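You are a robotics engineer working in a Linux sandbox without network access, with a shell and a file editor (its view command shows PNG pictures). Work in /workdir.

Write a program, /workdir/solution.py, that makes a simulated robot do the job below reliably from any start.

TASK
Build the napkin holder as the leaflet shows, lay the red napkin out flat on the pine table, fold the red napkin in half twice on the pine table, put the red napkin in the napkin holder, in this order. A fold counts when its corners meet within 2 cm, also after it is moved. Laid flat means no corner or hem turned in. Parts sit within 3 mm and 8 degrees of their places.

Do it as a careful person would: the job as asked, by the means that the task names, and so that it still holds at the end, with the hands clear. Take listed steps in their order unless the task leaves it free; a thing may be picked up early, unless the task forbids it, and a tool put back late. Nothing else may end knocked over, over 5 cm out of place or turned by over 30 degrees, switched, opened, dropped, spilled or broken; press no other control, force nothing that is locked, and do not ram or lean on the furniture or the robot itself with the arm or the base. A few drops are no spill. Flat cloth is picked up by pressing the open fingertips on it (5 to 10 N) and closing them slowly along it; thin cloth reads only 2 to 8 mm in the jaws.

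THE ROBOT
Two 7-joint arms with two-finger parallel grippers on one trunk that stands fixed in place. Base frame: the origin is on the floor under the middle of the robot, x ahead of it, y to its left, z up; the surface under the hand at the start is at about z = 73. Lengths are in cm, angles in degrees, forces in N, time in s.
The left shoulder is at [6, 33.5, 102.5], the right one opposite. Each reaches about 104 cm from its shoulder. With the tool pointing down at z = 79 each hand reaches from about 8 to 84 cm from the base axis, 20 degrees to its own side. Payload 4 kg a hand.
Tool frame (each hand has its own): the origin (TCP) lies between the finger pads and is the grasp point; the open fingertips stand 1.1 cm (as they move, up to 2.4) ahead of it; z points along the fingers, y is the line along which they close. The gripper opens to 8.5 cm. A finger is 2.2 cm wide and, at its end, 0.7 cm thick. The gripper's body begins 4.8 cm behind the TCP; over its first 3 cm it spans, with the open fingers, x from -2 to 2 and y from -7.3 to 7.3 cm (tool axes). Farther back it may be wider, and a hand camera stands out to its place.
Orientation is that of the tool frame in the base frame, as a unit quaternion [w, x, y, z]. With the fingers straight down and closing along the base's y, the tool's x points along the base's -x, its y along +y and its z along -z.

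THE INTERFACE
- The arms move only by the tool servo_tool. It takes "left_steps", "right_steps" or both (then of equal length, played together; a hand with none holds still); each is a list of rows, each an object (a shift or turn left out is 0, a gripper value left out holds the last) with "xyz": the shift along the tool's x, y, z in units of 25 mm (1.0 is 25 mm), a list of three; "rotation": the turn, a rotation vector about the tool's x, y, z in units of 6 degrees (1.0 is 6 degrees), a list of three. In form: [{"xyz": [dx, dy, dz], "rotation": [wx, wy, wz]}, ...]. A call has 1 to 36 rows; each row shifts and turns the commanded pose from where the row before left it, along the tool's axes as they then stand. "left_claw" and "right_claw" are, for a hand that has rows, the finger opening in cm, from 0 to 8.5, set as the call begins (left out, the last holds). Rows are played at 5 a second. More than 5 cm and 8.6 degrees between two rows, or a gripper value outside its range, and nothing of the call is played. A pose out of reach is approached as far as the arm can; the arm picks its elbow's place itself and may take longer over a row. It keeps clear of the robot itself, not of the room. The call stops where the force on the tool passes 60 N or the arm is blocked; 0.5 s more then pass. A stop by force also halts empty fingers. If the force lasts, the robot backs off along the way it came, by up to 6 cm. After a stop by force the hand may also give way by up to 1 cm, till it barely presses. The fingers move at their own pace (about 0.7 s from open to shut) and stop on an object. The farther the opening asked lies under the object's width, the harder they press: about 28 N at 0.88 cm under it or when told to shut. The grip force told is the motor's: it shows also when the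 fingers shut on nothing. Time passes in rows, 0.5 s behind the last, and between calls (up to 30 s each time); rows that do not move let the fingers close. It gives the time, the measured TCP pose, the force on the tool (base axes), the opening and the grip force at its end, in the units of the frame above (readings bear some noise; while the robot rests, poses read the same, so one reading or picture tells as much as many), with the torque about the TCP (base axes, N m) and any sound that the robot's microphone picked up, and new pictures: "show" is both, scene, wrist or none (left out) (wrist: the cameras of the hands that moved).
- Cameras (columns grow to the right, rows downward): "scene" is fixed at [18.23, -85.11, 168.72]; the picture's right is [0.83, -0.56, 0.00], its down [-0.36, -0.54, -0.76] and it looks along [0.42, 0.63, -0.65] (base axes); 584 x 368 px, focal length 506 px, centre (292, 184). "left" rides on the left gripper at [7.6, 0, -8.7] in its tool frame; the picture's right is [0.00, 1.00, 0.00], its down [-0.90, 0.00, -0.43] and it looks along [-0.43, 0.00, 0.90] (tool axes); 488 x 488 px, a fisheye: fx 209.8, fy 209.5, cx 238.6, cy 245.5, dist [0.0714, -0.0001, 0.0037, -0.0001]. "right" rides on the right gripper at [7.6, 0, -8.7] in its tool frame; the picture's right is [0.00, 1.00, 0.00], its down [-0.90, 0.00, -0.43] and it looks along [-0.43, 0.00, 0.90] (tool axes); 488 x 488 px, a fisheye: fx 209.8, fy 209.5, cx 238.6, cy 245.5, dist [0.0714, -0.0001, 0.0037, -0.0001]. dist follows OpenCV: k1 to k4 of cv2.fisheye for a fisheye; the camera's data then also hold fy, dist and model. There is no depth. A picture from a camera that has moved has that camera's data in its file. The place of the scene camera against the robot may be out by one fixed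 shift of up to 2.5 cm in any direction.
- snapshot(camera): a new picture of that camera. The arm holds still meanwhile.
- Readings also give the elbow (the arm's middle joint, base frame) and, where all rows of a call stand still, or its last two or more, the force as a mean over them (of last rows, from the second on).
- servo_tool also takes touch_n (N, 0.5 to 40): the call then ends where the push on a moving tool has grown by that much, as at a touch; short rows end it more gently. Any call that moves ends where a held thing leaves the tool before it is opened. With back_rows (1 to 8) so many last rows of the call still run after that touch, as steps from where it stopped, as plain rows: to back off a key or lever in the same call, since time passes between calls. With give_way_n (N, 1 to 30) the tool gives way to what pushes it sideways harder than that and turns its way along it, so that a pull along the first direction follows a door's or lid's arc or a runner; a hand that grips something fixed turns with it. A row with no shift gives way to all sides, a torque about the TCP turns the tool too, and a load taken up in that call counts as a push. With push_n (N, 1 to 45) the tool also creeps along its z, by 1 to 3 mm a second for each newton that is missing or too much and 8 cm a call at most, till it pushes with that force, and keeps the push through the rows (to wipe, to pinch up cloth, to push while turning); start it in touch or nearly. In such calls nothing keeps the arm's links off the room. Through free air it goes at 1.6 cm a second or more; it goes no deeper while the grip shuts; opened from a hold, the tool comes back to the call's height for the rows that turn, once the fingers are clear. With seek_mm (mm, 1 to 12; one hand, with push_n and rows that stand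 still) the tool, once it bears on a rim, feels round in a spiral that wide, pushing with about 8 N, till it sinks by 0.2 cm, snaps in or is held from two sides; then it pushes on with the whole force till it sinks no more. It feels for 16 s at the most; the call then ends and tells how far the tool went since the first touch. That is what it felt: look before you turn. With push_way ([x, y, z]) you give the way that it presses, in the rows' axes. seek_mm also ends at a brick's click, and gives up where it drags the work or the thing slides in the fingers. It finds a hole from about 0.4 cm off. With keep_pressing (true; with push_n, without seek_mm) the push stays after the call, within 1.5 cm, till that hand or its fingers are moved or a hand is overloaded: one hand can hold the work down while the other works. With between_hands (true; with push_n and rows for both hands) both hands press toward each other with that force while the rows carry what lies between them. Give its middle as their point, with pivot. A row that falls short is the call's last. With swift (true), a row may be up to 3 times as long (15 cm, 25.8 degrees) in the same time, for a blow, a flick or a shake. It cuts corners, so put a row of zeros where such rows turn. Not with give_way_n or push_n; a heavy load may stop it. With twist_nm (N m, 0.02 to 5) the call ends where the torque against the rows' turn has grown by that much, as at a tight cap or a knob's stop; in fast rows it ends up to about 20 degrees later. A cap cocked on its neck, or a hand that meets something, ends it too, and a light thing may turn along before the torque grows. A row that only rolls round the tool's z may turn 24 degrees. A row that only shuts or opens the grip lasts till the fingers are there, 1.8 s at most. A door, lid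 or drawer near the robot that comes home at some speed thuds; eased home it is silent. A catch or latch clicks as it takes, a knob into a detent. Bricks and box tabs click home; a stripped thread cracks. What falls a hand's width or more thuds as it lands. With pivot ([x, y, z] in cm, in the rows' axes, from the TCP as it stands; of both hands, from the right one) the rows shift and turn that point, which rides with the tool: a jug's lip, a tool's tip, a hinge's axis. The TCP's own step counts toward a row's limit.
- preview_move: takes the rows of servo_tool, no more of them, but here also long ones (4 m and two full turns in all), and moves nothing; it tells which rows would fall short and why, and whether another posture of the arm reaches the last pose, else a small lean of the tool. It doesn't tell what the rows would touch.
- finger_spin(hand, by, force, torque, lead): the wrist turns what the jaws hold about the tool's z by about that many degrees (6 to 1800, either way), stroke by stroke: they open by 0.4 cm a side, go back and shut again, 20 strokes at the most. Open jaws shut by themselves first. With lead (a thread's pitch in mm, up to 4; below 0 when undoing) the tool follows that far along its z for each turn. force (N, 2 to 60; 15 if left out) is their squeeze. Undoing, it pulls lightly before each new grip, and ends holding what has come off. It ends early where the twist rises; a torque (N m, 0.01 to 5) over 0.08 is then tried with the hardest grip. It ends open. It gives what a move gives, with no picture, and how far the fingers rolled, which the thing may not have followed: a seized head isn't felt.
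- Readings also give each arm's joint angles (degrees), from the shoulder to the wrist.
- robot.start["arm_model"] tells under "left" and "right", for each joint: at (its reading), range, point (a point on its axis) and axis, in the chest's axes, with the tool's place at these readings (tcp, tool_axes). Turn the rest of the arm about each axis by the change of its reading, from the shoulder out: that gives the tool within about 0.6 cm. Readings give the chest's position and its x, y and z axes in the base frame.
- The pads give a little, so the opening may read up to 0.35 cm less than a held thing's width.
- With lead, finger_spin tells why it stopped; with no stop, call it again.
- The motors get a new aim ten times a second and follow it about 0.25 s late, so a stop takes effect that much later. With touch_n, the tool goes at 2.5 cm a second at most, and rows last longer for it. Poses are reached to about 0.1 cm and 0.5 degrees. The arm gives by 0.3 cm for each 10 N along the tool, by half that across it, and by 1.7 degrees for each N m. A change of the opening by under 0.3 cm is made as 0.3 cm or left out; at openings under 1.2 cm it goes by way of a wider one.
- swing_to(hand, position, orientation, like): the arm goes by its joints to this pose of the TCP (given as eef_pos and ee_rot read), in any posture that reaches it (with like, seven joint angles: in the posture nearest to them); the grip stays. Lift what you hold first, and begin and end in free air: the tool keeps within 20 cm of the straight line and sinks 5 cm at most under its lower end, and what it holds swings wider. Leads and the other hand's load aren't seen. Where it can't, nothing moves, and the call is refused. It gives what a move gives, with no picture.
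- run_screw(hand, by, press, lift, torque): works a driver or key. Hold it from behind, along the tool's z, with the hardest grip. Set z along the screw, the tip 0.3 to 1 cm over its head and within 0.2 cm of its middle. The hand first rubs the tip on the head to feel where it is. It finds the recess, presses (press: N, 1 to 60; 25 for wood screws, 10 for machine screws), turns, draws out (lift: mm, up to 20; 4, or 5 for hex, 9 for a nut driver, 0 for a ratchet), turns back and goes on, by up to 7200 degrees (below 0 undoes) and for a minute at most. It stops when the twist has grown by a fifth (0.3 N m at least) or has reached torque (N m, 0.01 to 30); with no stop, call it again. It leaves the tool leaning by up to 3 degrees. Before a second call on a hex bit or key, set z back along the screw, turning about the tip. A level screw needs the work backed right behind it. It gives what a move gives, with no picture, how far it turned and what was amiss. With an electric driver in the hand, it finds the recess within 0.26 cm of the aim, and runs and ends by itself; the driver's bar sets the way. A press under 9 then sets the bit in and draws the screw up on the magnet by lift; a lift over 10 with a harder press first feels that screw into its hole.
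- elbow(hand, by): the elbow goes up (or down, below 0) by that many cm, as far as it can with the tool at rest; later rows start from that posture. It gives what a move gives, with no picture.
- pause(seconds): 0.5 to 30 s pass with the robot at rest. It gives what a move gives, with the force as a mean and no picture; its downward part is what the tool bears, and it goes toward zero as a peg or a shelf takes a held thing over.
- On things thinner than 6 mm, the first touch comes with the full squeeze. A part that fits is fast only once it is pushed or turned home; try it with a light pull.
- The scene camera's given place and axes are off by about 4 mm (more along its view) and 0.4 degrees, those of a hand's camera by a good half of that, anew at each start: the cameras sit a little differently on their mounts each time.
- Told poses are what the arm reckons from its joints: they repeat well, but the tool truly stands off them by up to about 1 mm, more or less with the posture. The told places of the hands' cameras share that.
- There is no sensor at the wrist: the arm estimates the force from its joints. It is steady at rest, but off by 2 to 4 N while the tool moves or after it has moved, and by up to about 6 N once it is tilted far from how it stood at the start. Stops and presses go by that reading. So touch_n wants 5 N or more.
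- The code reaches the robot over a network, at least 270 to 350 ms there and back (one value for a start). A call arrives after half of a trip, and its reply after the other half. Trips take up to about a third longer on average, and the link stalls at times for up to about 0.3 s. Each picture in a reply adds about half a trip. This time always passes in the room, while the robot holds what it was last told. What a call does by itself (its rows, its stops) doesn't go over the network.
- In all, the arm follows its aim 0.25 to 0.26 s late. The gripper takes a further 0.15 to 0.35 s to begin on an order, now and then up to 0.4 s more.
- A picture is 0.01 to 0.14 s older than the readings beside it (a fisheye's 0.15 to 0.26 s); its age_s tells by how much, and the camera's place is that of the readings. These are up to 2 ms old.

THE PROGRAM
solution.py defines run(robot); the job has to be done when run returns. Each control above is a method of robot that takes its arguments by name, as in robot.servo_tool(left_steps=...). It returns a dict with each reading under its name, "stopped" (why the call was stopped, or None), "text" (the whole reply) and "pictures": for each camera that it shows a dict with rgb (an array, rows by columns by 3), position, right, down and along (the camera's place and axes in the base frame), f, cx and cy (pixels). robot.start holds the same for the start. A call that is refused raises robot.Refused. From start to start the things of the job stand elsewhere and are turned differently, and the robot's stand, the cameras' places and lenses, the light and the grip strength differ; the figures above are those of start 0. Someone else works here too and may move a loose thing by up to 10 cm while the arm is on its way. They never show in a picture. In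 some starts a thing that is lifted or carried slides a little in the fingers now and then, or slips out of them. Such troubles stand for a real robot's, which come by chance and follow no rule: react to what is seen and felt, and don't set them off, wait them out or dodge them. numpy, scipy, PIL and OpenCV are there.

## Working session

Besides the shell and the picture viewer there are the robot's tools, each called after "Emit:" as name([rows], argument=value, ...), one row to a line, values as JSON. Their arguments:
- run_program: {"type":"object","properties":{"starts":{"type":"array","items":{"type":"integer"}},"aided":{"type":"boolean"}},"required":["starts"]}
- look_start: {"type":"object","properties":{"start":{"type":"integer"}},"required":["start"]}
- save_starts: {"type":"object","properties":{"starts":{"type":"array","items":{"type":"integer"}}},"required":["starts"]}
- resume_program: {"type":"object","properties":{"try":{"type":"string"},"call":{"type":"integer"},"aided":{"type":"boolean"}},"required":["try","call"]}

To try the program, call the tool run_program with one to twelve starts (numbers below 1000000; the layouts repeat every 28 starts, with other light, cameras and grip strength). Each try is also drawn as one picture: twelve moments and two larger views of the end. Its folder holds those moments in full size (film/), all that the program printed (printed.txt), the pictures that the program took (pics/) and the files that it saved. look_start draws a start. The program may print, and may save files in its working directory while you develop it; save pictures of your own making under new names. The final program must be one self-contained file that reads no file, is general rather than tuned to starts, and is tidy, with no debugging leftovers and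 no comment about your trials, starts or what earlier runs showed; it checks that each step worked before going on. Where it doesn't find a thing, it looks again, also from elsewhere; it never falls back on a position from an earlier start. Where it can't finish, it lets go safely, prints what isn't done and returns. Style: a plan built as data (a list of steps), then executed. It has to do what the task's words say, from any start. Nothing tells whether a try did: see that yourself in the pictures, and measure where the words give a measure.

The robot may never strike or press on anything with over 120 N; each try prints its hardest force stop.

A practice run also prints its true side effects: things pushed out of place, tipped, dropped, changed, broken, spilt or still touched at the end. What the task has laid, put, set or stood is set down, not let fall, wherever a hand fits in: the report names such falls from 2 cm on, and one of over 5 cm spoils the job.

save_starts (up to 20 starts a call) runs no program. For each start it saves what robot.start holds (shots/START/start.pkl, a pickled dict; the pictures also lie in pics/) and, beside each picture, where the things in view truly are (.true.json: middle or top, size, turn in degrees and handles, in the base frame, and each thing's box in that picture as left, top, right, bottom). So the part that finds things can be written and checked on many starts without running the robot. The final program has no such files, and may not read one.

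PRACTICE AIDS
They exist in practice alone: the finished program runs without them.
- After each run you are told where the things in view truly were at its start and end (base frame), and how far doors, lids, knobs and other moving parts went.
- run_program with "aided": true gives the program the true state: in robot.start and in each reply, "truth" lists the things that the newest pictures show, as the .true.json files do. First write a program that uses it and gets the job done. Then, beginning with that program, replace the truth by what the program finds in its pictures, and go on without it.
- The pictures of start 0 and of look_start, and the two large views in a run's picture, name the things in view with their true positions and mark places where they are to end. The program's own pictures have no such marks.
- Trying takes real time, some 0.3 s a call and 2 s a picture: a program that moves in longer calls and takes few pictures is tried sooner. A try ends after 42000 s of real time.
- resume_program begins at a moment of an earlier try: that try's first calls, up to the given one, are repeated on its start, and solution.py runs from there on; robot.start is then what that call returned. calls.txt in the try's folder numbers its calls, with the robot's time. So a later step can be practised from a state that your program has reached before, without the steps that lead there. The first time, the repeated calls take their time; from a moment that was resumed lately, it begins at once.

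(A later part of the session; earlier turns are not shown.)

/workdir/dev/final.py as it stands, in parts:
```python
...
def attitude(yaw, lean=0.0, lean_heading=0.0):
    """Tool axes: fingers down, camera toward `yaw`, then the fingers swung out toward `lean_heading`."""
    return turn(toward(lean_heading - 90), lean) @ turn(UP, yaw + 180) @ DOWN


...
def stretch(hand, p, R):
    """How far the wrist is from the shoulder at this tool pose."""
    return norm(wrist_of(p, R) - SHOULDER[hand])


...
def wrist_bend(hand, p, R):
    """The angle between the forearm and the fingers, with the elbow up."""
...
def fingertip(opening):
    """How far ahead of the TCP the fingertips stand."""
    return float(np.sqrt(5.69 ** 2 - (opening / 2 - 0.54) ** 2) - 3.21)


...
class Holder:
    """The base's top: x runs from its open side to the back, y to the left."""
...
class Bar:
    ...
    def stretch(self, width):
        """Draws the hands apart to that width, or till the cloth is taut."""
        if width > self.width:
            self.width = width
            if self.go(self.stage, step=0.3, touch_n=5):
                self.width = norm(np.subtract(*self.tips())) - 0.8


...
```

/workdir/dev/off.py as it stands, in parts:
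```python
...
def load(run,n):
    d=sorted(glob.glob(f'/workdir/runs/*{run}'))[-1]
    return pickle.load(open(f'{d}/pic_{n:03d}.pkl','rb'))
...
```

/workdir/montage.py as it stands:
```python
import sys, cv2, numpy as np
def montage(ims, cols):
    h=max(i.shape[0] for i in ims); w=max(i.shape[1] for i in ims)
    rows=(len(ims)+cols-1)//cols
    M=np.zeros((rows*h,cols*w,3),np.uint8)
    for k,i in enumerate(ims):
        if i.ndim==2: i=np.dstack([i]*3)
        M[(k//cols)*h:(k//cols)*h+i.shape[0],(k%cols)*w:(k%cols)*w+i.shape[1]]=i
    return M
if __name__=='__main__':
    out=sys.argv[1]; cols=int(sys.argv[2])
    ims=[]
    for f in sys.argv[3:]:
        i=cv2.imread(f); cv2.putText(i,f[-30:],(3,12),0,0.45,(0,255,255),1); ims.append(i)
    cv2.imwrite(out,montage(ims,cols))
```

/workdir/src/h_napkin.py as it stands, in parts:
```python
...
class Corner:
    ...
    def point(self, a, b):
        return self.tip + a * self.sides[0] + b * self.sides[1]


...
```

View /workdir/v/a.png

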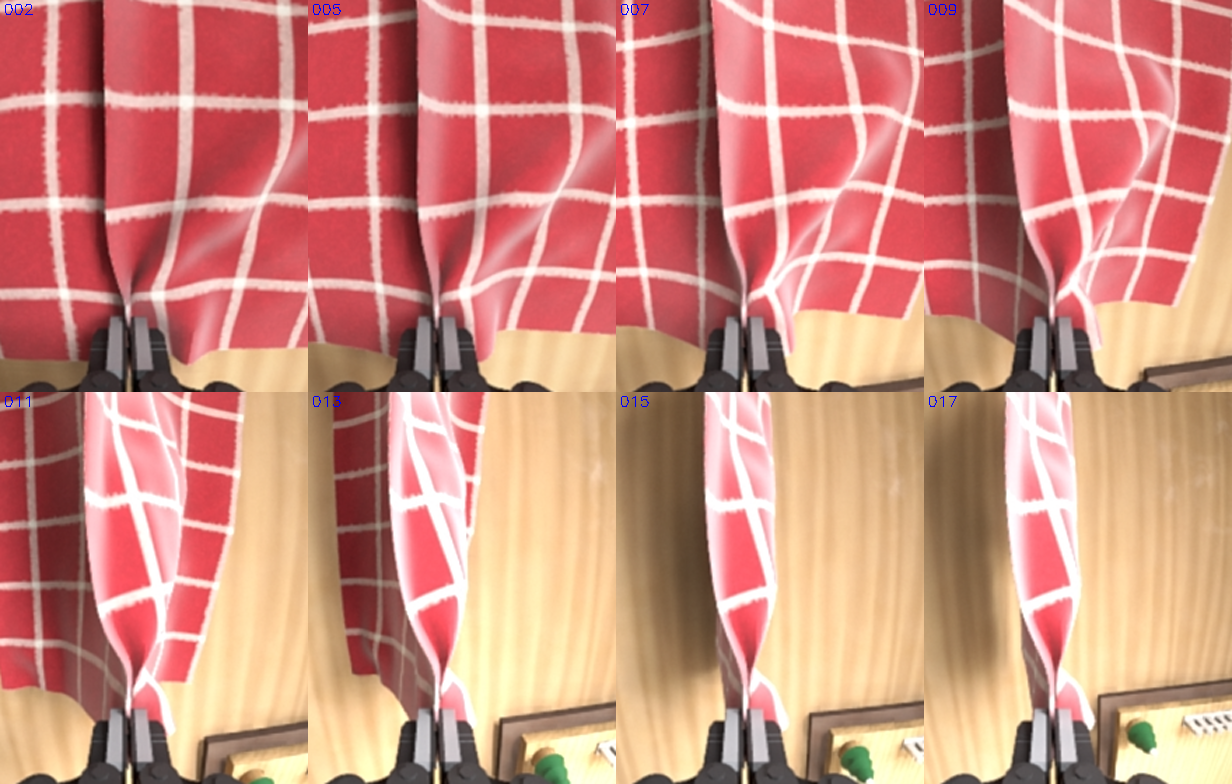

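```bash
cd /workdir && python - <<'EOF'
import glob,re
for d in sorted(glob.glob('runs/051_*')+glob.glob('runs/048_*')):
    L=open(d+'/log.txt').read().split('\n'); out=[]
    for i,l in enumerate(L):
        if "'touch_n': 8" in l and "'left_steps'" in l and i+6<len(L) and any('clamped' in x for x in L[i:i+8]):
            out.append(re.search(r'\| l (\[.*?\])',l)[1]+re.search(r' j (\[.*?\])',l)[1]+(' STOP' if '##' in l else ''))
    print(d[5:],*out)
EOF
python - <<'EOF'
exec(open('/workdir/dev/off.py').read())
import json
for s in range(28):
    T=[]
    for f in glob.glob(f'/workdir/shots/{s}/**/*.true.json',recursive=True):
        j=json.load(open(f)); T+=j if isinstance(j,list) else j.get('things',[])
    h=[x for x in T if x['name']=='napkin holder' and 'centre' in x][0]; H=Holder(np.array(h['centre'][:2]),h['yaw']+90)
    R=attitude(H.yaw,42,H.yaw-90); o=[]
    for u in (-25,-27,-29):
        p=H.point(u+1.5,59.6+4,73-2.8)-R@(0,-3,fingertip(6)); o+=[round(stretch('left',p,R),1),round(wrist_bend('left',p,R))]
    if o[0]>66: print(s,o)
EOF
```

```text
048_start280
048_start285 [39.83, 52.42, 75.98][-42, 58, 12, 90, -35, 74, 76] [38.41, 52.39, 76.01][-43, 57, 13, 92, -35, 74, 77]
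048_start286 [46.08, 51.25, 75.93][-36, 60, 14, 81, -39, 79, 71] [44.54, 51.26, 75.99][-38, 59, 12, 84, -37, 77, 71]
048_start288 [40.6, 52.11, 76.0][-42, 57, 12, 90, -37, 74, 74] [39.13, 52.1, 76.02][-43, 56, 13, 92, -36, 73, 76]
048_start290 [53.61, 55.49, 75.77][-36, 71, 12, 53, -36, 93, 61] [52.11, 55.61, 75.88][-34, 70, 18, 56, -40, 93, 65]
048_start292
048_start294 [38.8, 48.49, 76.02][-41, 54, 11, 100, -39, 68, 77] [37.32, 48.41, 76.03][-42, 54, 11, 102, -38, 67, 78]
048_start295
048_start296 [41.6, 60.49, 75.95][-46, 64, 16, 72, -35, 86, 73] [40.06, 60.41, 76.03][-47, 63, 16, 75, -35, 85, 75]
048_start297 [44.86, 54.1, 75.96][-40, 61, 13, 78, -36, 80, 70] [43.4, 54.03, 75.84][-41, 61, 12, 81, -35, 79, 72]
048_start298
048_start301 [46.6, 48.32, 75.99][-34, 59, 12, 84, -39, 76, 70] [45.15, 48.38, 76.01][-36, 58, 11, 86, -38, 75, 70]
051_start1005 [36.34, 57.62, 75.96][-48, 59, 16, 87, -34, 78, 79] [34.83, 57.7, 75.94][-49, 58, 17, 88, -34, 78, 81]
051_start1006 [41.23, 55.76, 75.94][-43, 60, 14, 82, -35, 80, 74] [39.63, 55.8, 75.87][-45, 59, 12, 84, -34, 78, 75]
051_start1007 [44.66, 50.3, 75.99][-38, 59, 11, 85, -37, 76, 71] [43.12, 50.28, 75.93][-38, 58, 12, 88, -37, 75, 73]
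051_start1008 [58.98, 59.41, 75.73][-40, 93, -32, 2, 3, 116, 43] STOP
051_start1009 [51.42, 57.07, 75.94][-37, 70, 16, 55, -38, 94, 64] [49.88, 57.29, 75.98][-36, 70, 18, 58, -39, 94, 68]
051_start1010 [48.41, 57.96, 75.98][-38, 68, 19, 62, -39, 92, 69] [46.92, 58.07, 75.84][-38, 67, 20, 65, -40, 91, 72]
051_start1011
051_start1012 [42.67, 58.01, 75.89][-43, 63, 15, 74, -35, 84, 73] [41.18, 58.02, 75.95][-44, 62, 14, 77, -34, 83, 74]
051_start1015
051_start1017 [38.68, 57.03, 76.0][-46, 59, 13, 84, -33, 78, 76] [37.24, 57.07, 76.06][-47, 59, 15, 86, -34, 78, 78]
051_start1019 [42.07, 53.14, 75.98][-40, 59, 13, 84, -36, 78, 74] [40.62, 53.23, 75.97][-42, 59, 13, 86, -35, 77, 75]
051_start1021 [39.6, 58.46, 75.95][-47, 61, 15, 82, -36, 80, 74] [38.12, 58.3, 75.88][-47, 60, 16, 84, -36, 79, 76]
0 [72.7, 108, 71.4, 103, 70.1, 99]
1 [68.1, 94, 66.8, 92, 65.6, 90]
3 [70.6, 100, 69.3, 97, 68.1, 95]
10 [68.7, 94, 67.4, 92, 66.1, 90]
12 [70.4, 98, 69.1, 95, 67.7, 93]
15 [68.3, 94, 67.1, 92, 65.8, 90]
18 [71.2, 101, 69.9, 98, 68.6, 95]
24 [67.4, 92, 66.2, 90, 65.0, 88]
```

```bash
cd /workdir && wc -l src/*.py && cat src/j_fold.py
```

```text
   152 src/a_base.py
   166 src/b_rig.py
   138 src/c_view.py
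   107 src/d_holder.py
   214 src/e_parts.py
    90 src/f_grips.py
   459 src/g_build.py
   241 src/h_napkin.py
   336 src/i_cloth.py
   166 src/j_fold.py
    52 src/k_plan.py
  2121 total


# ---------------------------------------------------------------- folding

CLAMP_ROW = -25.0
CREASE_BIAS = 0.4
HEM_BIAS = 1.5


class Folder(Spreader):
    """Folds the napkin, and lets it jut out over the table's left end where the left hand is to take it by its faces."""

    def fold_once(self):
        """Lifts the flat napkin at both ends of the crease and lays the hanging halves down together."""
        middles = (self.spread.square + np.roll(self.spread.square, -1, 0)) / 2
        left, right = (max(middles, key=lambda point: point @ self.way(angle)) for angle in (90, -90))
        way = unit(left - right)
        left, right = (end - CREASE_BIAS * across(way) for end in (left, right))
        poses = self.plan_pair([Hold(left - 1.4 * way, across(way)), Hold(right + 1.6 * way, across(way))], 4.4)
        if not poses:
            self.spread_once(self.spread, self.way(180))
        if not poses or not self.pinch_up(poses, 4.4, 7.0, (0.1, 0.5)):
            return False
        bar, self.open_side = Bar(self.rig, self.table), self.way(0)
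        bar.lift(19, step=1.2)
        stages = [(CLAMP_ROW - SIDE / 4 + ahead, LANE + 2, height, 0)
                  for ahead, height in ((22, 19), (22, 17.5), (19, 14), (13, 10.5), (6, 4.5), (0, 0.9))]
        bar.go(stages[0], step=1.5, swivel=4)
        self.rig.stay(HANDS, 5)
        bar.go(*stages[1:], step=1.2)
        self.release(HANDS, 3.5)
        self.look_closely(self.spot(CLAMP_ROW, LANE + 2))
        dbg_fold('F1', 0)
        return self.spread.is_halved(self.open_side)

    def look_closely(self, around, support=TABLE_Z):
        return self.look(around, support + 0.35, support + 29)

    @cached_property
    def end(self):
        """The place on the table's left edge where the napkin is taken, and the heading from there on to the table."""
        for place in ((0, -6), (4, -12), (-5, -2)):
            view = self.view_from(self.spot(CLAMP_ROW + place[0], TABLE_END + place[1]), 100)
            if edge := table_edge(view, self.spot(CLAMP_ROW, TABLE_END), self.table.yaw - 90, 12):
                return edge
        raise Trouble("the table's left end isn't to be seen")

    def inland(self, distance, height=0.0, aside=0.0):
        return self.end[0] + distance * toward(self.end[1]) + aside * toward(self.end[1] + 90) + height * UP

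    def slide(self, xy, yaw, *stages):
        """Presses on the napkin with open fingers and takes it through stages of place and turn."""
        R = attitude(yaw)
        p = touching(xy, R, WIDE)
        if self.hover({"left": (p, R)}, WIDE):
            self.press("left", p, R, 8.0)
            way = [(at(xy, self.rig.place("left")[2]), attitude(yaw + spin)) for xy, spin in stages]
            self.rig.follow({"left": way}, step=1.2, swivel=4, push_n=8.0)
            self.rise(["left"])

    def jut(self, facing, overhang, corner=False):
        """Slides and turns the napkin till the side or corner that now faces this way juts out by that much."""
        outward = self.end[1] + 180
        for _ in range(8):
            box = self.spread.box
            outs = (box if corner else (box + np.roll(box, 1, 0)) / 2) - box.mean(0)
            out = max(outs, key=lambda out: out @ toward(facing)[:2])
            half = (SIDE / 8 ** 0.5 if corner else SIDE / 2) - 0.1
            middle = box.mean(0) - out + half * unit(out)
            spin, to = wrap(outward - heading(out)), self.inland(half - overhang)[:2]
            dbg('jut', round(spin, 1), np.round(self.table.local(to) - self.table.local(middle), 1))
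            slack = 2.0 if corner else 1.0
            if abs(spin) < 2 * slack and abs((to - middle) @ toward(outward)[:2]) < 0.35 * slack and norm(to - middle) < 0.8:
                return (self.end[0][:2] - middle) @ toward(self.end[1])[:2] + half
            free = self.spot(-21, 38)
            stages = [(free, 0), (free, spin)] if abs(spin) > 25 else []
            if abs(spin) > 25 or norm(to - middle) > 16:
                to = to - 3 * toward(outward)[:2]
            to = to + 0.25 * unit(to - middle)
            yaw = min(heading(out) + np.arange(0, 360, 90), key=lambda yaw: abs(wrap(yaw + spin / 2 - self.table.yaw)))
            self.slide(middle, yaw, *stages, (to, spin))
            facing = heading(out) + wrap(split_attitude(self.rig.pose("left")[1])[0] - yaw)
            if not self.look_closely(to).is_folded:
                break
        raise Trouble("the napkin can't be brought to the table's edge")

    def clamp(self, overhang, aside):
        """Brings one finger up under the jutting cloth and shuts the other on it; tells whether the hand has it."""
        rig, R = self.rig, attitude(self.end[1] + 90, 42, self.end[1])

        def pose(out, height, opening):
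            return self.inland(-out, height, aside) - R @ (0, -opening / 2, fingertip(opening)), R

        rig.swing("left", drawn_in("left", pose(-2, 11, 6)[0], R), R, (-24, 55, 34, 80, -50, 90))
        if not rig.move("left", *pose(overhang + 1.5, 1.4, 6), claw=6) and self.spread.lies_as_in(rig.view("left")):
            stages = ((overhang + 1.5, -2.8), (0.7, -2.8), (1.0, -1.3), (0.8, -0.5))
            rig.follow({"left": [pose(*stage, 6) for stage in stages]}, step=0.8, touch_n=8)
            dbg_view()
            for out, height, opening in ((0.6, -0.3, 4.5), (0.45, -0.1, 3.2), (0.35, 0.0, 2.0)):
                rig.move("left", *pose(out, height, opening), claw=opening)
            rig.stay(["left"], 4, claw=0)
            dbg_view('clamped')
            if self.has_cloth("left"):
                return True
            rig.move("left", *pose(overhang + 3, 1.4, 3), claw=3, step=0.5)
        self.rise(["left"])
        return False

    def take_at_edge(self, facing, overhang, corner=False):
        """Takes the side or corner of the napkin that now faces this way; gives how far it juts out then."""
        for _ in range(4):
            jutting = self.jut(facing, overhang, corner)
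            if self.clamp(jutting, 0 if corner else HEM_BIAS):
                return jutting
            facing = self.end[1] + 180
            if not self.look_closely(self.spread.middle).is_folded:
                break
        raise Trouble("the napkin can't be taken at the table's edge")

    def fold_again(self):
        """Takes the left end of the halved napkin and lays it over on the right one."""
        rig, inward = self.rig, self.end[1]
        overhang = self.take_at_edge(inward + 180, 2.0)
        last, self.open_side = SIDE - 2 * overhang + 0.6, self.way(-45)

        def pose(distance, height, lean):
            R = attitude(inward + 90, lean, inward)
            return self.inland(distance, height, HEM_BIAS) - fingertip(0) * R[:, 2], R

        stages = ((1.2, 2.4, 20), (3, 3.1, -10), (6, 3.1, -30), (12, 3.1, -35), (last - 5, 3, -35), (last, 0.9, -35))
        rig.follow({"left": [pose(*stage) for stage in stages]}, step=0.7, swivel=4)
        dbg_view('held')
        rig.stay(["left"], 3, claw=1.5)
        rig.move("left", *pose(last + 0.3, 2.0, -38), claw=3.8, step=0.3)
        rig.follow({"left": [pose(last + 2, 2.4, -38), pose(last + 5, 3.5, -38)]}, step=0.6)
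        self.rise(["left"])
        self.look_closely(self.inland(0.75 * SIDE - overhang)[:2])
        dbg_fold('F2', 0)
        return self.spread.is_quartered

    def put_in_holder(self):
        """Carries the folded napkin by its four corners and lays it along the holder's diagonal."""
        rig, builder, inward = self.rig, self.builder, self.end[1]
        self.take_at_edge(self.table.yaw - 45, 3.0, corner=True)
        builder.find_holder()
        rig.park("right")
        holder, yaw, self.open_side = builder.holder, builder.holder.yaw + 45, self.way(135)

        def pose(along, height):
            tip = holder.point(0, 0.7, HOLDER_TOP + height) + along * toward(yaw + 90)
            return swayed("left", tip, attitude(yaw), yaw - 90)

        way = [swayed("left", self.inland(by, height), attitude(inward + 90, lean, inward), inward)
               for by, height, lean in ((1.5, 6, 35), (5, 13, 20), (12, 20, 0), (14, 25, 0))]
        rig.follow({"left": way}, step=1.2, swivel=4)
        dbg_fold('hang')
        rig.follow({"left": [pose(25, 27), pose(-8, 27), pose(-11.5, 21)]}, step=1.5, swivel=4)
        rig.stay(["left"], 5)
        rig.follow({"left": [pose(*stage) for stage in ((-11.5, 19), (-9, 16.5), (-3, 13), (3, 7.5), (6.6, 0.8))]}, step=1.0)
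        dbg_fold('laid')
        rig.stay(["left"], 4, claw=3.0)
        rig.follow({"left": [pose(7.6, 1.4), pose(8.2, 2.6), pose(8.4, 4), pose(8.4, 10)]}, step=0.6)
        spread = self.look_closely(holder.point(-3, 3)[:2], HOLDER_TOP)
        dbg_fold('END', 0)
        inside = np.abs(holder.local(spread.outline)).max() < SOCKET_OFFSET
        return inside and spread.is_box(15, 15, 3.2) and spread.pleats < 1.8
```

```bash
cd /workdir && cat src/i_cloth.py && cat src/k_plan.py
```

```text
# ---------------------------------------------------------------- handling cloth

PINCH, BITE = 4.0, 2.8
WORK_MIDDLE = (-20.0, 37.0)
LANE = WORK_MIDDLE[1]
FAR_ROW = -6.0
OVERSHOOT, SLACK = 2.0, 7.0
SWAYS = rotation([(roll, pitch, 0) for pitch, roll in sorted(itertools.product(range(-60, 61, 2), range(-45, 46, 3)),
                                                             key=lambda sway: sway[0] ** 2 + 4 * sway[1] ** 2)])


@dataclass(eq=False)
class Hold:
    """Where the fingers stand, and the line along which they close, to pinch up cloth near a point of its edge."""
    point: np.ndarray
    closing: np.ndarray
    worth: float = 0.0
    edge: np.ndarray = None


def gripper_points(p, R, opening):
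    boxes = [block(*(np.linspace(low, high, 4) for low, high in box.T)) for box in gripper_boxes(opening)]
    points = np.concatenate(boxes)
    return np.r_[points, points * (1, -1, 1)] @ R.T + p


def apart(left, right):
    """Whether the hands keep clear of each other at these poses, with the arms uncrossed."""
    gap = gripper_gaps((gripper_points(*left, PINCH) - right[0]) @ right[1], gripper_boxes(PINCH)).min()
    order = wrap(bearing("right", wrist_of(*left)) - bearing("right", wrist_of(*right)))
    beyond = norm((wrist_of(*left) - SHOULDER["right"])[:2]) - norm((wrist_of(*right) - SHOULDER["right"])[:2])
    return gap > 2.5 and (order > 5 or beyond > 15 and order > -14)


def swayed(hand, tip, R, yaw):
    """The pose with the shut fingertips at a point, swayed from R, by choice along `yaw`, no more than reach needs."""
    attitudes = turn(UP, yaw) @ SWAYS @ turn(UP, -yaw) @ R
    wrists = tip - (WRIST_TO_TCP + fingertip(0)) * attitudes[:, :, 2]
    reach = np.linalg.norm(wrists - SHOULDER[hand], axis=1)
    R = attitudes[np.max([reach - WRIST_REACH + 2, 33 - reach, 25 - wrists[:, 0], 0 * reach], 0).argmin()]
    return tip - fingertip(0) * R[:, 2], R


class Bar:
    """Both hands with cloth between them, moved as one by stages: their middle in the table's axes, height, heading."""

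    def __init__(self, rig, table):
        self.rig, self.table = rig, table
        left, right = self.tips()
        self.width, yaw = norm(left - right), heading(left - right) - 90
        self.attitudes = {hand: turn(UP, -yaw) @ rig.pose(hand)[1] for hand in HANDS}
        self.stage = np.array([*table.local((left + right) / 2), left[2] - TABLE_Z, wrap(yaw - table.yaw)])

    def tips(self):
        return [p + fingertip(0) * R[:, 2] for p, R in map(self.rig.pose, HANDS)]

    def pose(self, hand, u, v, height, angle):
        yaw = self.table.yaw + angle
        tip = self.table.point(u, v, TABLE_Z + height) + toward(yaw + (90 if hand == "left" else -90)) * self.width / 2
        return swayed(hand, tip, turn(UP, yaw) @ self.attitudes[hand], yaw)

    def go(self, *stages, **options):
        way = []
        for stage in np.array(stages, float):
            count = int(max(abs(stage[3] - self.stage[3]) / 15, norm(stage[:3] - self.stage[:3]) / 10)) + 1
            way, self.stage = way + list(np.linspace(self.stage, stage, count + 1)[1:]), stage
        stopped = self.rig.follow({hand: [self.pose(hand, *stage) for stage in way] for hand in HANDS}, **options)
        dbg_if(stopped, 'STOP', self.stage)
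        return stopped

    def lift(self, height, **options):
        return self.go((*self.stage[:2], height, self.stage[3]), **options)

    def stretch(self, width):
        """Draws the hands apart to that width, or till the cloth is taut."""
        if width > self.width:
            self.width = width
            if self.go(self.stage, step=0.3, touch_n=5):
                self.width = norm(np.subtract(*self.tips())) - 0.8


class Hands:
    """Pinching, pressing and dragging cloth on the table beside the holder."""

    def __init__(self, rig, builder):
        self.rig, self.builder = rig, builder
        self.spread, self.open_side = None, np.zeros(2)

    @cached_property
    def table(self):
        frame = self.builder.frame
        for place in ((-26, 35), (-20, 28), (-32, 40)):
            if edge := table_edge(self.view_from(frame.point(*place)), frame.point(TABLE_EDGE, 35), frame.yaw, 20):
                point, yaw = edge
                return Holder((point - TABLE_EDGE * toward(yaw) - 35 * toward(yaw + 90))[:2], yaw)
        raise Trouble("the table's edge isn't to be seen")

    def spot(self, u, v):
        return self.table.point(u, v)[:2]

    def way(self, angle):
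        return toward(self.table.yaw + angle)[:2]

    def view_from(self, xy, height=110.0):
        """A picture from the left hand's camera, with the right hand out of the way."""
        rig, frame = self.rig, self.builder.frame
        aside = drawn_in("right", frame.point(-22, -20, 98), attitude(15, 10, 15))
        if rig.place("right")[1] > aside[1] + 2:
            rig.travel("right", aside, attitude(15, 10, 15), height=92)
        rig.unwind("right", 75)
        cramped = max(38 - norm((at(xy, 0) - SHOULDER["left"])[:2]), 0)
        return rig.look_down("left", at(xy, height) + cramped * toward(frame.yaw), frame.yaw, 7 - min(2 * cramped, 13), WIDE)

    def look(self, around=None, z=CLOTH_Z, height=110.0):
        """The napkin, seen whole from above."""
        spots = [self.spot(*place) for place in ((8, 34), WORK_MIDDLE, (-15, 5), (20, 40))]
        spots = ([] if around is None else [around]) + spots
        for attempt in range(8):
            middle = spots.pop(0)
            view = self.view_from(middle - self.way(0), height)
            spread = Spread([view], middle, z)
            dbg_look(spread, view)
            if spread.area > 60 and norm(spread.middle - middle) < (10 if spread.in_full_view else 2 * (attempt > 1)):
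                self.spread = spread
                return spread
            spots, height = [spread.middle] + spots if spread.area > 30 else spots + [middle], 110.0
        raise Trouble("the napkin isn't to be seen")

    def stands(self, hand, xy, closing, opening=PINCH):
        """(cost, place, attitude) for either way round to set both fingertips down at a point, where in reach."""
        z = HOLDER_TOP if np.abs(self.builder.holder.local(xy)).max() < HOLDER_HALF - 3 else TABLE_Z
        obstacles, found = self.builder.obstacles(), []
        obstacles = obstacles[(np.linalg.norm(obstacles[:, :2] - xy, axis=1) < 32) & (obstacles[:, 2] > z + 0.1)]
        for yaw in heading(closing) + np.array([-90, 90]):
            for lean in sorted(range(-25, 46, 5), key=abs):
                R = attitude(yaw, lean, yaw)
                p = touching(xy, R, opening, z)
                room = gripper_gaps((obstacles - p) @ R, gripper_boxes(opening)).min(initial=9)
                if room > 0.6 and all(reachable(hand, p + lift * UP, R, WRIST_REACH - 0.7) for lift in (0, 3)):
                    found.append(((lean / 25) ** 2 + (wrap(yaw - bearing(hand, p)) / 90) ** 2, p, R))
                    break
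        return sorted(found, key=lambda stand: stand[0])

    def plan_pair(self, pair, opening=PINCH):
        """Each hand's pose at its hold, such that the hands can then turn to stand side by side, or None."""
        spin, options = wrap(self.table.yaw + 90 - heading(pair[0].point - pair[1].point)), []
        for hand, hold, side in zip(HANDS, pair, (90, -90)):
            middle = bearing(hand, self.spot(*WORK_MIDDLE) + 15 * self.way(side))
            options.append([(cost + ((wrap(split_attitude(R)[0] - middle) + spin) / 100) ** 4, (p, R))
                            for cost, p, R in self.stands(hand, hold.point, hold.closing, opening)])
        plans = [(left[0] + right[0], {"left": left[1], "right": right[1]})
                 for left, right in itertools.product(*options) if apart(left[1], right[1])]
        return min(plans, key=lambda plan: plan[0], default=(0, None))[1]

    def hover(self, poses, opening):
        """Brings the hands over their poses; tells whether they got there and the napkin still lies as last seen."""
        rig = self.rig
        stopped = any(rig.follow({hand: rig.over(hand, p + 4 * UP, R, 88.0)}, claws={hand: opening})
                      for hand, (p, R) in poses.items())
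        if stopped or not self.spread.lies_as_in(rig.view("left")):
            self.rise(poses)
            return False
        return True

    def press(self, hand, p, R, force):
        """Sets the hovering fingertips down where `touching` has put them, and presses."""
        self.rig.move(hand, p + 0.7 * UP, R, step=1.5)
        self.rig.stay([hand], 5, push_n=force, push_way=downward(R))

    def has_cloth(self, hand):
        return self.rig.opening(hand) > 0.1

    def pinch_up(self, poses, opening=PINCH, force=7.0, widths=(0.1, 2.0)):
        """Pinches up the cloth with each of the hands; tells whether they all have it."""
        rig = self.rig
        if not self.hover(poses, opening):
            return False
        for hand, (p, R) in poses.items():
            self.press(hand, p, R, force)
        rig.stay(poses, 4, claw=0, push_n=force)
        rig.follow({hand: [(rig.place(hand) + UP, None)] for hand in poses}, step=1)
        dbg('pinched', [rig.opening(hand) for hand in poses])
        if all(widths[0] < rig.opening(hand) < widths[1] for hand in poses):
            return True
        self.release(poses, opening)
        return False

    def rise(self, hands, by=8.0):
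        poses = {hand: self.rig.pose(hand) for hand in hands}
        self.rig.follow({hand: [(p + 2 * UP, R), (drawn_in(hand, p + by * UP, R), R)] for hand, (p, R) in poses.items()},
                        step=2.5)

    def release(self, hands, opening=PINCH):
        self.rig.stay(hands, 4, claw=opening)
        self.rise(hands)

    def fetch(self, spread):
        """Slides the napkin to where both hands reach it."""
        by = self.spot(*WORK_MIDDLE) - spread.middle
        corners = [corner.point(3.5, 3.5) for corner in spread.points if corner.plain > 0.4]
        ahead = [point for point in corners if unit(point - spread.middle) @ unit(by) > 0.3]
        inner = sorted(spread.inside(2.75), key=lambda point: 2 * abs((point - spread.middle) @ across(by)) - point @ by)
        for point in ahead + inner[::5]:
            for _, p, R in self.stands("left", point, across(toward(bearing("left", point))), 0.0):
                if reachable("left", p + at(by, 0), R):
                    if self.hover({"left": (p, R)}, 0.0):
                        self.press("left", p, R, 6.0)
                        self.rig.shift("left", at(by, 0), step=1.8, push_n=6.0, push_way=downward(R))
                        self.rise(["left"])
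                    return
        raise Trouble("the napkin is out of reach")


class Spreader(Hands):
    """Lifts the napkin by one hem, lays it with that hem over the table's front edge and draws it back."""

    def holds(self, spread):
        found = []
        for corner in spread.points:
            inward = unit(corner.sides.sum(0))
            tip = corner.tip + corner.gap * inward * (corner.plain < 0.25)
            worth = 0.5 + 2 * corner.plain
            if corner.sides[0] @ corner.sides[1] > 0.6:
                found.append(Hold(tip + BITE * inward, inward, worth, tip))
            else:
                found += [Hold(tip + BITE * side + 1.0 * sign * across(side), side, worth, tip)
                          for side, sign in zip(corner.sides, (1, -1))]
        return found + [Hold(hem.point(0, BITE), hem.sides[1], 0.8 * hem.plain, hem.tip) for hem in spread.hems()]

    def pairs(self, spread, facing):
        """Pairs of holds for the left and the right hand, the most promising first."""
        def promise(left, right):
            span = left.edge - right.edge
            inward = -across(unit(span))
            offsets = (spread.outline - right.edge) @ inward
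            overhang = min(-offsets.min(), offsets.max() + 12 * (facing is None))
            square = abs(left.closing @ inward) + abs(right.closing @ inward)
            between = sum(np.linalg.norm(edges - hold.edge, axis=1) for hold in (left, right)) < norm(span) + 0.5
            hem = np.minimum(worths[between], 0.4).sum() / 3
            wanted = 0 if facing is None else 3 * unit((left.edge + right.edge) / 2 - middle) @ facing + hem
            return (left.worth + right.worth + min(norm(span), 29) / 12 - max(norm(span) - 32, 0) / 2
                    - overhang / 8 + square / 2 + wanted)

        middle, holds = spread.middle, self.holds(spread)
        edges, worths = np.array([hold.edge for hold in holds]), np.array([hold.worth for hold in holds])
        pairs = [pair for pair in itertools.permutations(holds, 2)
                 if norm(pair[0].point - pair[1].point) > 12 and unit(pair[0].point - pair[1].point) @ self.way(110) > -0.1]
        return sorted(((promise(*pair), pair) for pair in pairs), key=lambda item: -item[0])

    def lay_over_edge(self):
        """Lifts the pinched napkin, pulls it taut and lays it toward the robot; a bunched one stays short of the edge."""
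        bar = Bar(self.rig, self.table)
        u, v, _, angle = bar.stage
        bar.go((u, v, 12, angle), (-18, (v + LANE) / 2, 32, angle), (-16, LANE, 33, 0), step=2.5)
        bar.stretch(SIDE - 2.2)
        bar.go((0, LANE, 32, 0), (-3, LANE, 27, 0), (-9, LANE, 23, 0), (-22, LANE, 13, 0), step=2.0)
        laid = Spread([self.rig.view(hand) for hand in HANDS], self.spot(*WORK_MIDDLE))
        band = np.array([self.spot(u, LANE + v) for u in range(-15, -9) for v in range(-11, 12)])
        dbg('band', round(laid.value(laid.cloth, band).mean(), 2), round(laid.value(laid.seen, band).mean(), 2), round(bar.width, 1))
        safe = laid.value(laid.cloth, band).mean() > 0.93 and bar.width > 21 and all(map(self.has_cloth, HANDS))
        bar.go((TABLE_EDGE - OVERSHOOT, LANE, 2.2, 0) if safe else (TABLE_EDGE + 10, LANE, 1, 0), step=2.0)
        self.release(HANDS)
        return safe

    def draw_back(self, spread):
        """Presses on the napkin's far corners, lets it down over the edge a little and draws it on to the table."""
        points = [max(spread.inside(1.75), key=lambda point: point @ self.way(angle)) for angle in (40, -40)]
        rows = self.table.local(points)[:, 0]
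        by, slack = self.way(0) * (FAR_ROW - rows.max()), self.way(0) * np.clip(rows.min() - TABLE_EDGE - 6, 0, SLACK)
        poses = {}
        for hand, point in zip(HANDS, points):
            stands = self.stands(hand, point + by, across(toward(bearing(hand, point + by))), 0.0)
            if not stands or not reachable(hand, stands[0][1] - at(by, 0), stands[0][2]):
                return self.fetch(spread)
            poses[hand] = stands[0][1] - at(by, 0), stands[0][2]
        if not apart(*poses.values()):
            return self.fetch(spread)
        if not self.hover(poses, 0.0):
            return None
        for hand in HANDS:
            self.press(hand, *poses[hand], 6.0)
        for shift in (-slack, slack + by):
            self.rig.follow({hand: [(self.rig.place(hand) + at(shift, 0), None)] for hand in HANDS}, step=1.5, push_n=6.0)
        self.rise(HANDS)

    def shake_out(self, spread):
        """Lifts the top layer by one corner, so that the napkin falls open, and lays it toward the robot."""
        for corner in sorted(spread.points, key=lambda corner: -corner.tip @ self.open_side * spread.is_folded):
            inward = unit(corner.sides.sum(0))
            for _, p, R in self.stands("left", corner.tip + 3.6 * inward, inward, 3.0)[:1]:
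                if self.pinch_up({"left": (p, R)}, 3.0, 6.0):
                    stages = ((-18, 46), (-6, 46), (-8, 38), (-20, 18), (-36, 1.2))
                    tips = [p + 10 * UP] + [self.table.point(u, LANE, TABLE_Z + height) for u, height in stages]
                    self.rig.follow({"left": [swayed("left", tip, R, self.table.yaw) for tip in tips]}, step=2.5)
                    self.release(["left"])
                return
        self.fetch(spread)

    def spread_once(self, spread, facing=None):
        pairs = self.pairs(spread, facing)
        far = norm(spread.middle - self.spot(*WORK_MIDDLE)) > 14
        for promise, pair in pairs[:80 * (not far)]:
            if poses := self.plan_pair(pair):
                dbg_pair(pair)
                if self.pinch_up(poses) and self.lay_over_edge():
                    self.draw_back(self.look(self.spot(-29, LANE)))
                return
        self.fetch(spread)

    def lay_flat(self):
        """Works on the napkin till it lies flat within both hands' reach."""
        middle, areas = self.spot(*WORK_MIDDLE), []
        for attempt in range(20):
            self.rig.unwind("left", 65)
            spread = self.look(middle if attempt else self.spread and self.spread.middle)
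            if spread.is_flat and norm(spread.middle - middle) < 10:
                return True
            in_holder = np.abs(self.builder.holder.local(spread.outline)).max(1).min() < HOLDER_HALF
            stuck = len(areas) > 3 and max(spread.area, *areas[-3:]) < min(1.1 * max(areas[:-3]), 0.8 * SIDE ** 2)
            if not in_holder and (spread.is_flat or norm(spread.middle - middle) > 14):
                self.fetch(spread)
            elif attempt < 2 and spread.is_box(SIDE / 2, SIDE, 3):
                self.spread_once(spread, self.open_side)
            elif in_holder or spread.is_folded or stuck:
                self.shake_out(spread)
                areas = []
            else:
                if spread.area > 0.8 * SIDE ** 2:
                    facing = self.way(0 if len(areas) % 4 == 3 else -90)
                else:
                    facing = unit(unit(spread.points[0].tip - spread.middle) + self.way(0) / 2) if areas else None
                self.spread_once(spread, facing)
                areas.append(spread.area)
        return False


# ---------------------------------------------------------------- the plan

@dataclass
class Step:
    """`act` does the step and tells whether it worked; if not, the plan goes on from `back` steps before it."""
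    name: str
    act: callable
    back: int = 0
    tries: int = 2


def make_plan(builder, folder):
    fences = [Step(f"set a fence in the {slot} slot", partial(builder.fill, slot)) for slot in SLOTS]
    trees = [Step(f"set a tree in the {hole} hole", partial(builder.fill, hole)) for hole in HOLES]
    return [Step("find the holder's base", builder.begin),
            *fences,
            *trees,
            Step("see that the holder is complete", builder.is_complete, back=len(fences + trees), tries=3),
            Step("lay the napkin out flat", folder.lay_flat, tries=3),
            Step("fold the napkin in half", folder.fold_once, back=1, tries=10),
            Step("fold the napkin in half again", folder.fold_again, back=2, tries=5),
            Step("put the napkin in the holder", folder.put_in_holder, back=3, tries=3),
            Step("see that the holder is still complete", builder.is_complete)]


def execute(plan, rig):
    """Works through the plan; gives the steps that aren't done."""
    index = 0
    while index < len(plan):
        step = plan[index]
        dbg('STEP', step.name)
        try:
            done = step.act()
        except (Trouble, rig.robot.Refused) as trouble:
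            print(f"{step.name}: {trouble}")
            rig.put_down_all()
            done = False
        step.tries -= not done
        if not step.tries:
            break
        index += 1 if done else -step.back
    return plan[index:]


def run(robot):
    rig = Rig(robot)
    builder = Builder(rig)
    undone = execute(make_plan(builder, Folder(rig, builder)), rig)
    rig.put_down_all()
    print("Not done: " + "; ".join(step.name for step in undone) if undone else "All steps are done.")
```

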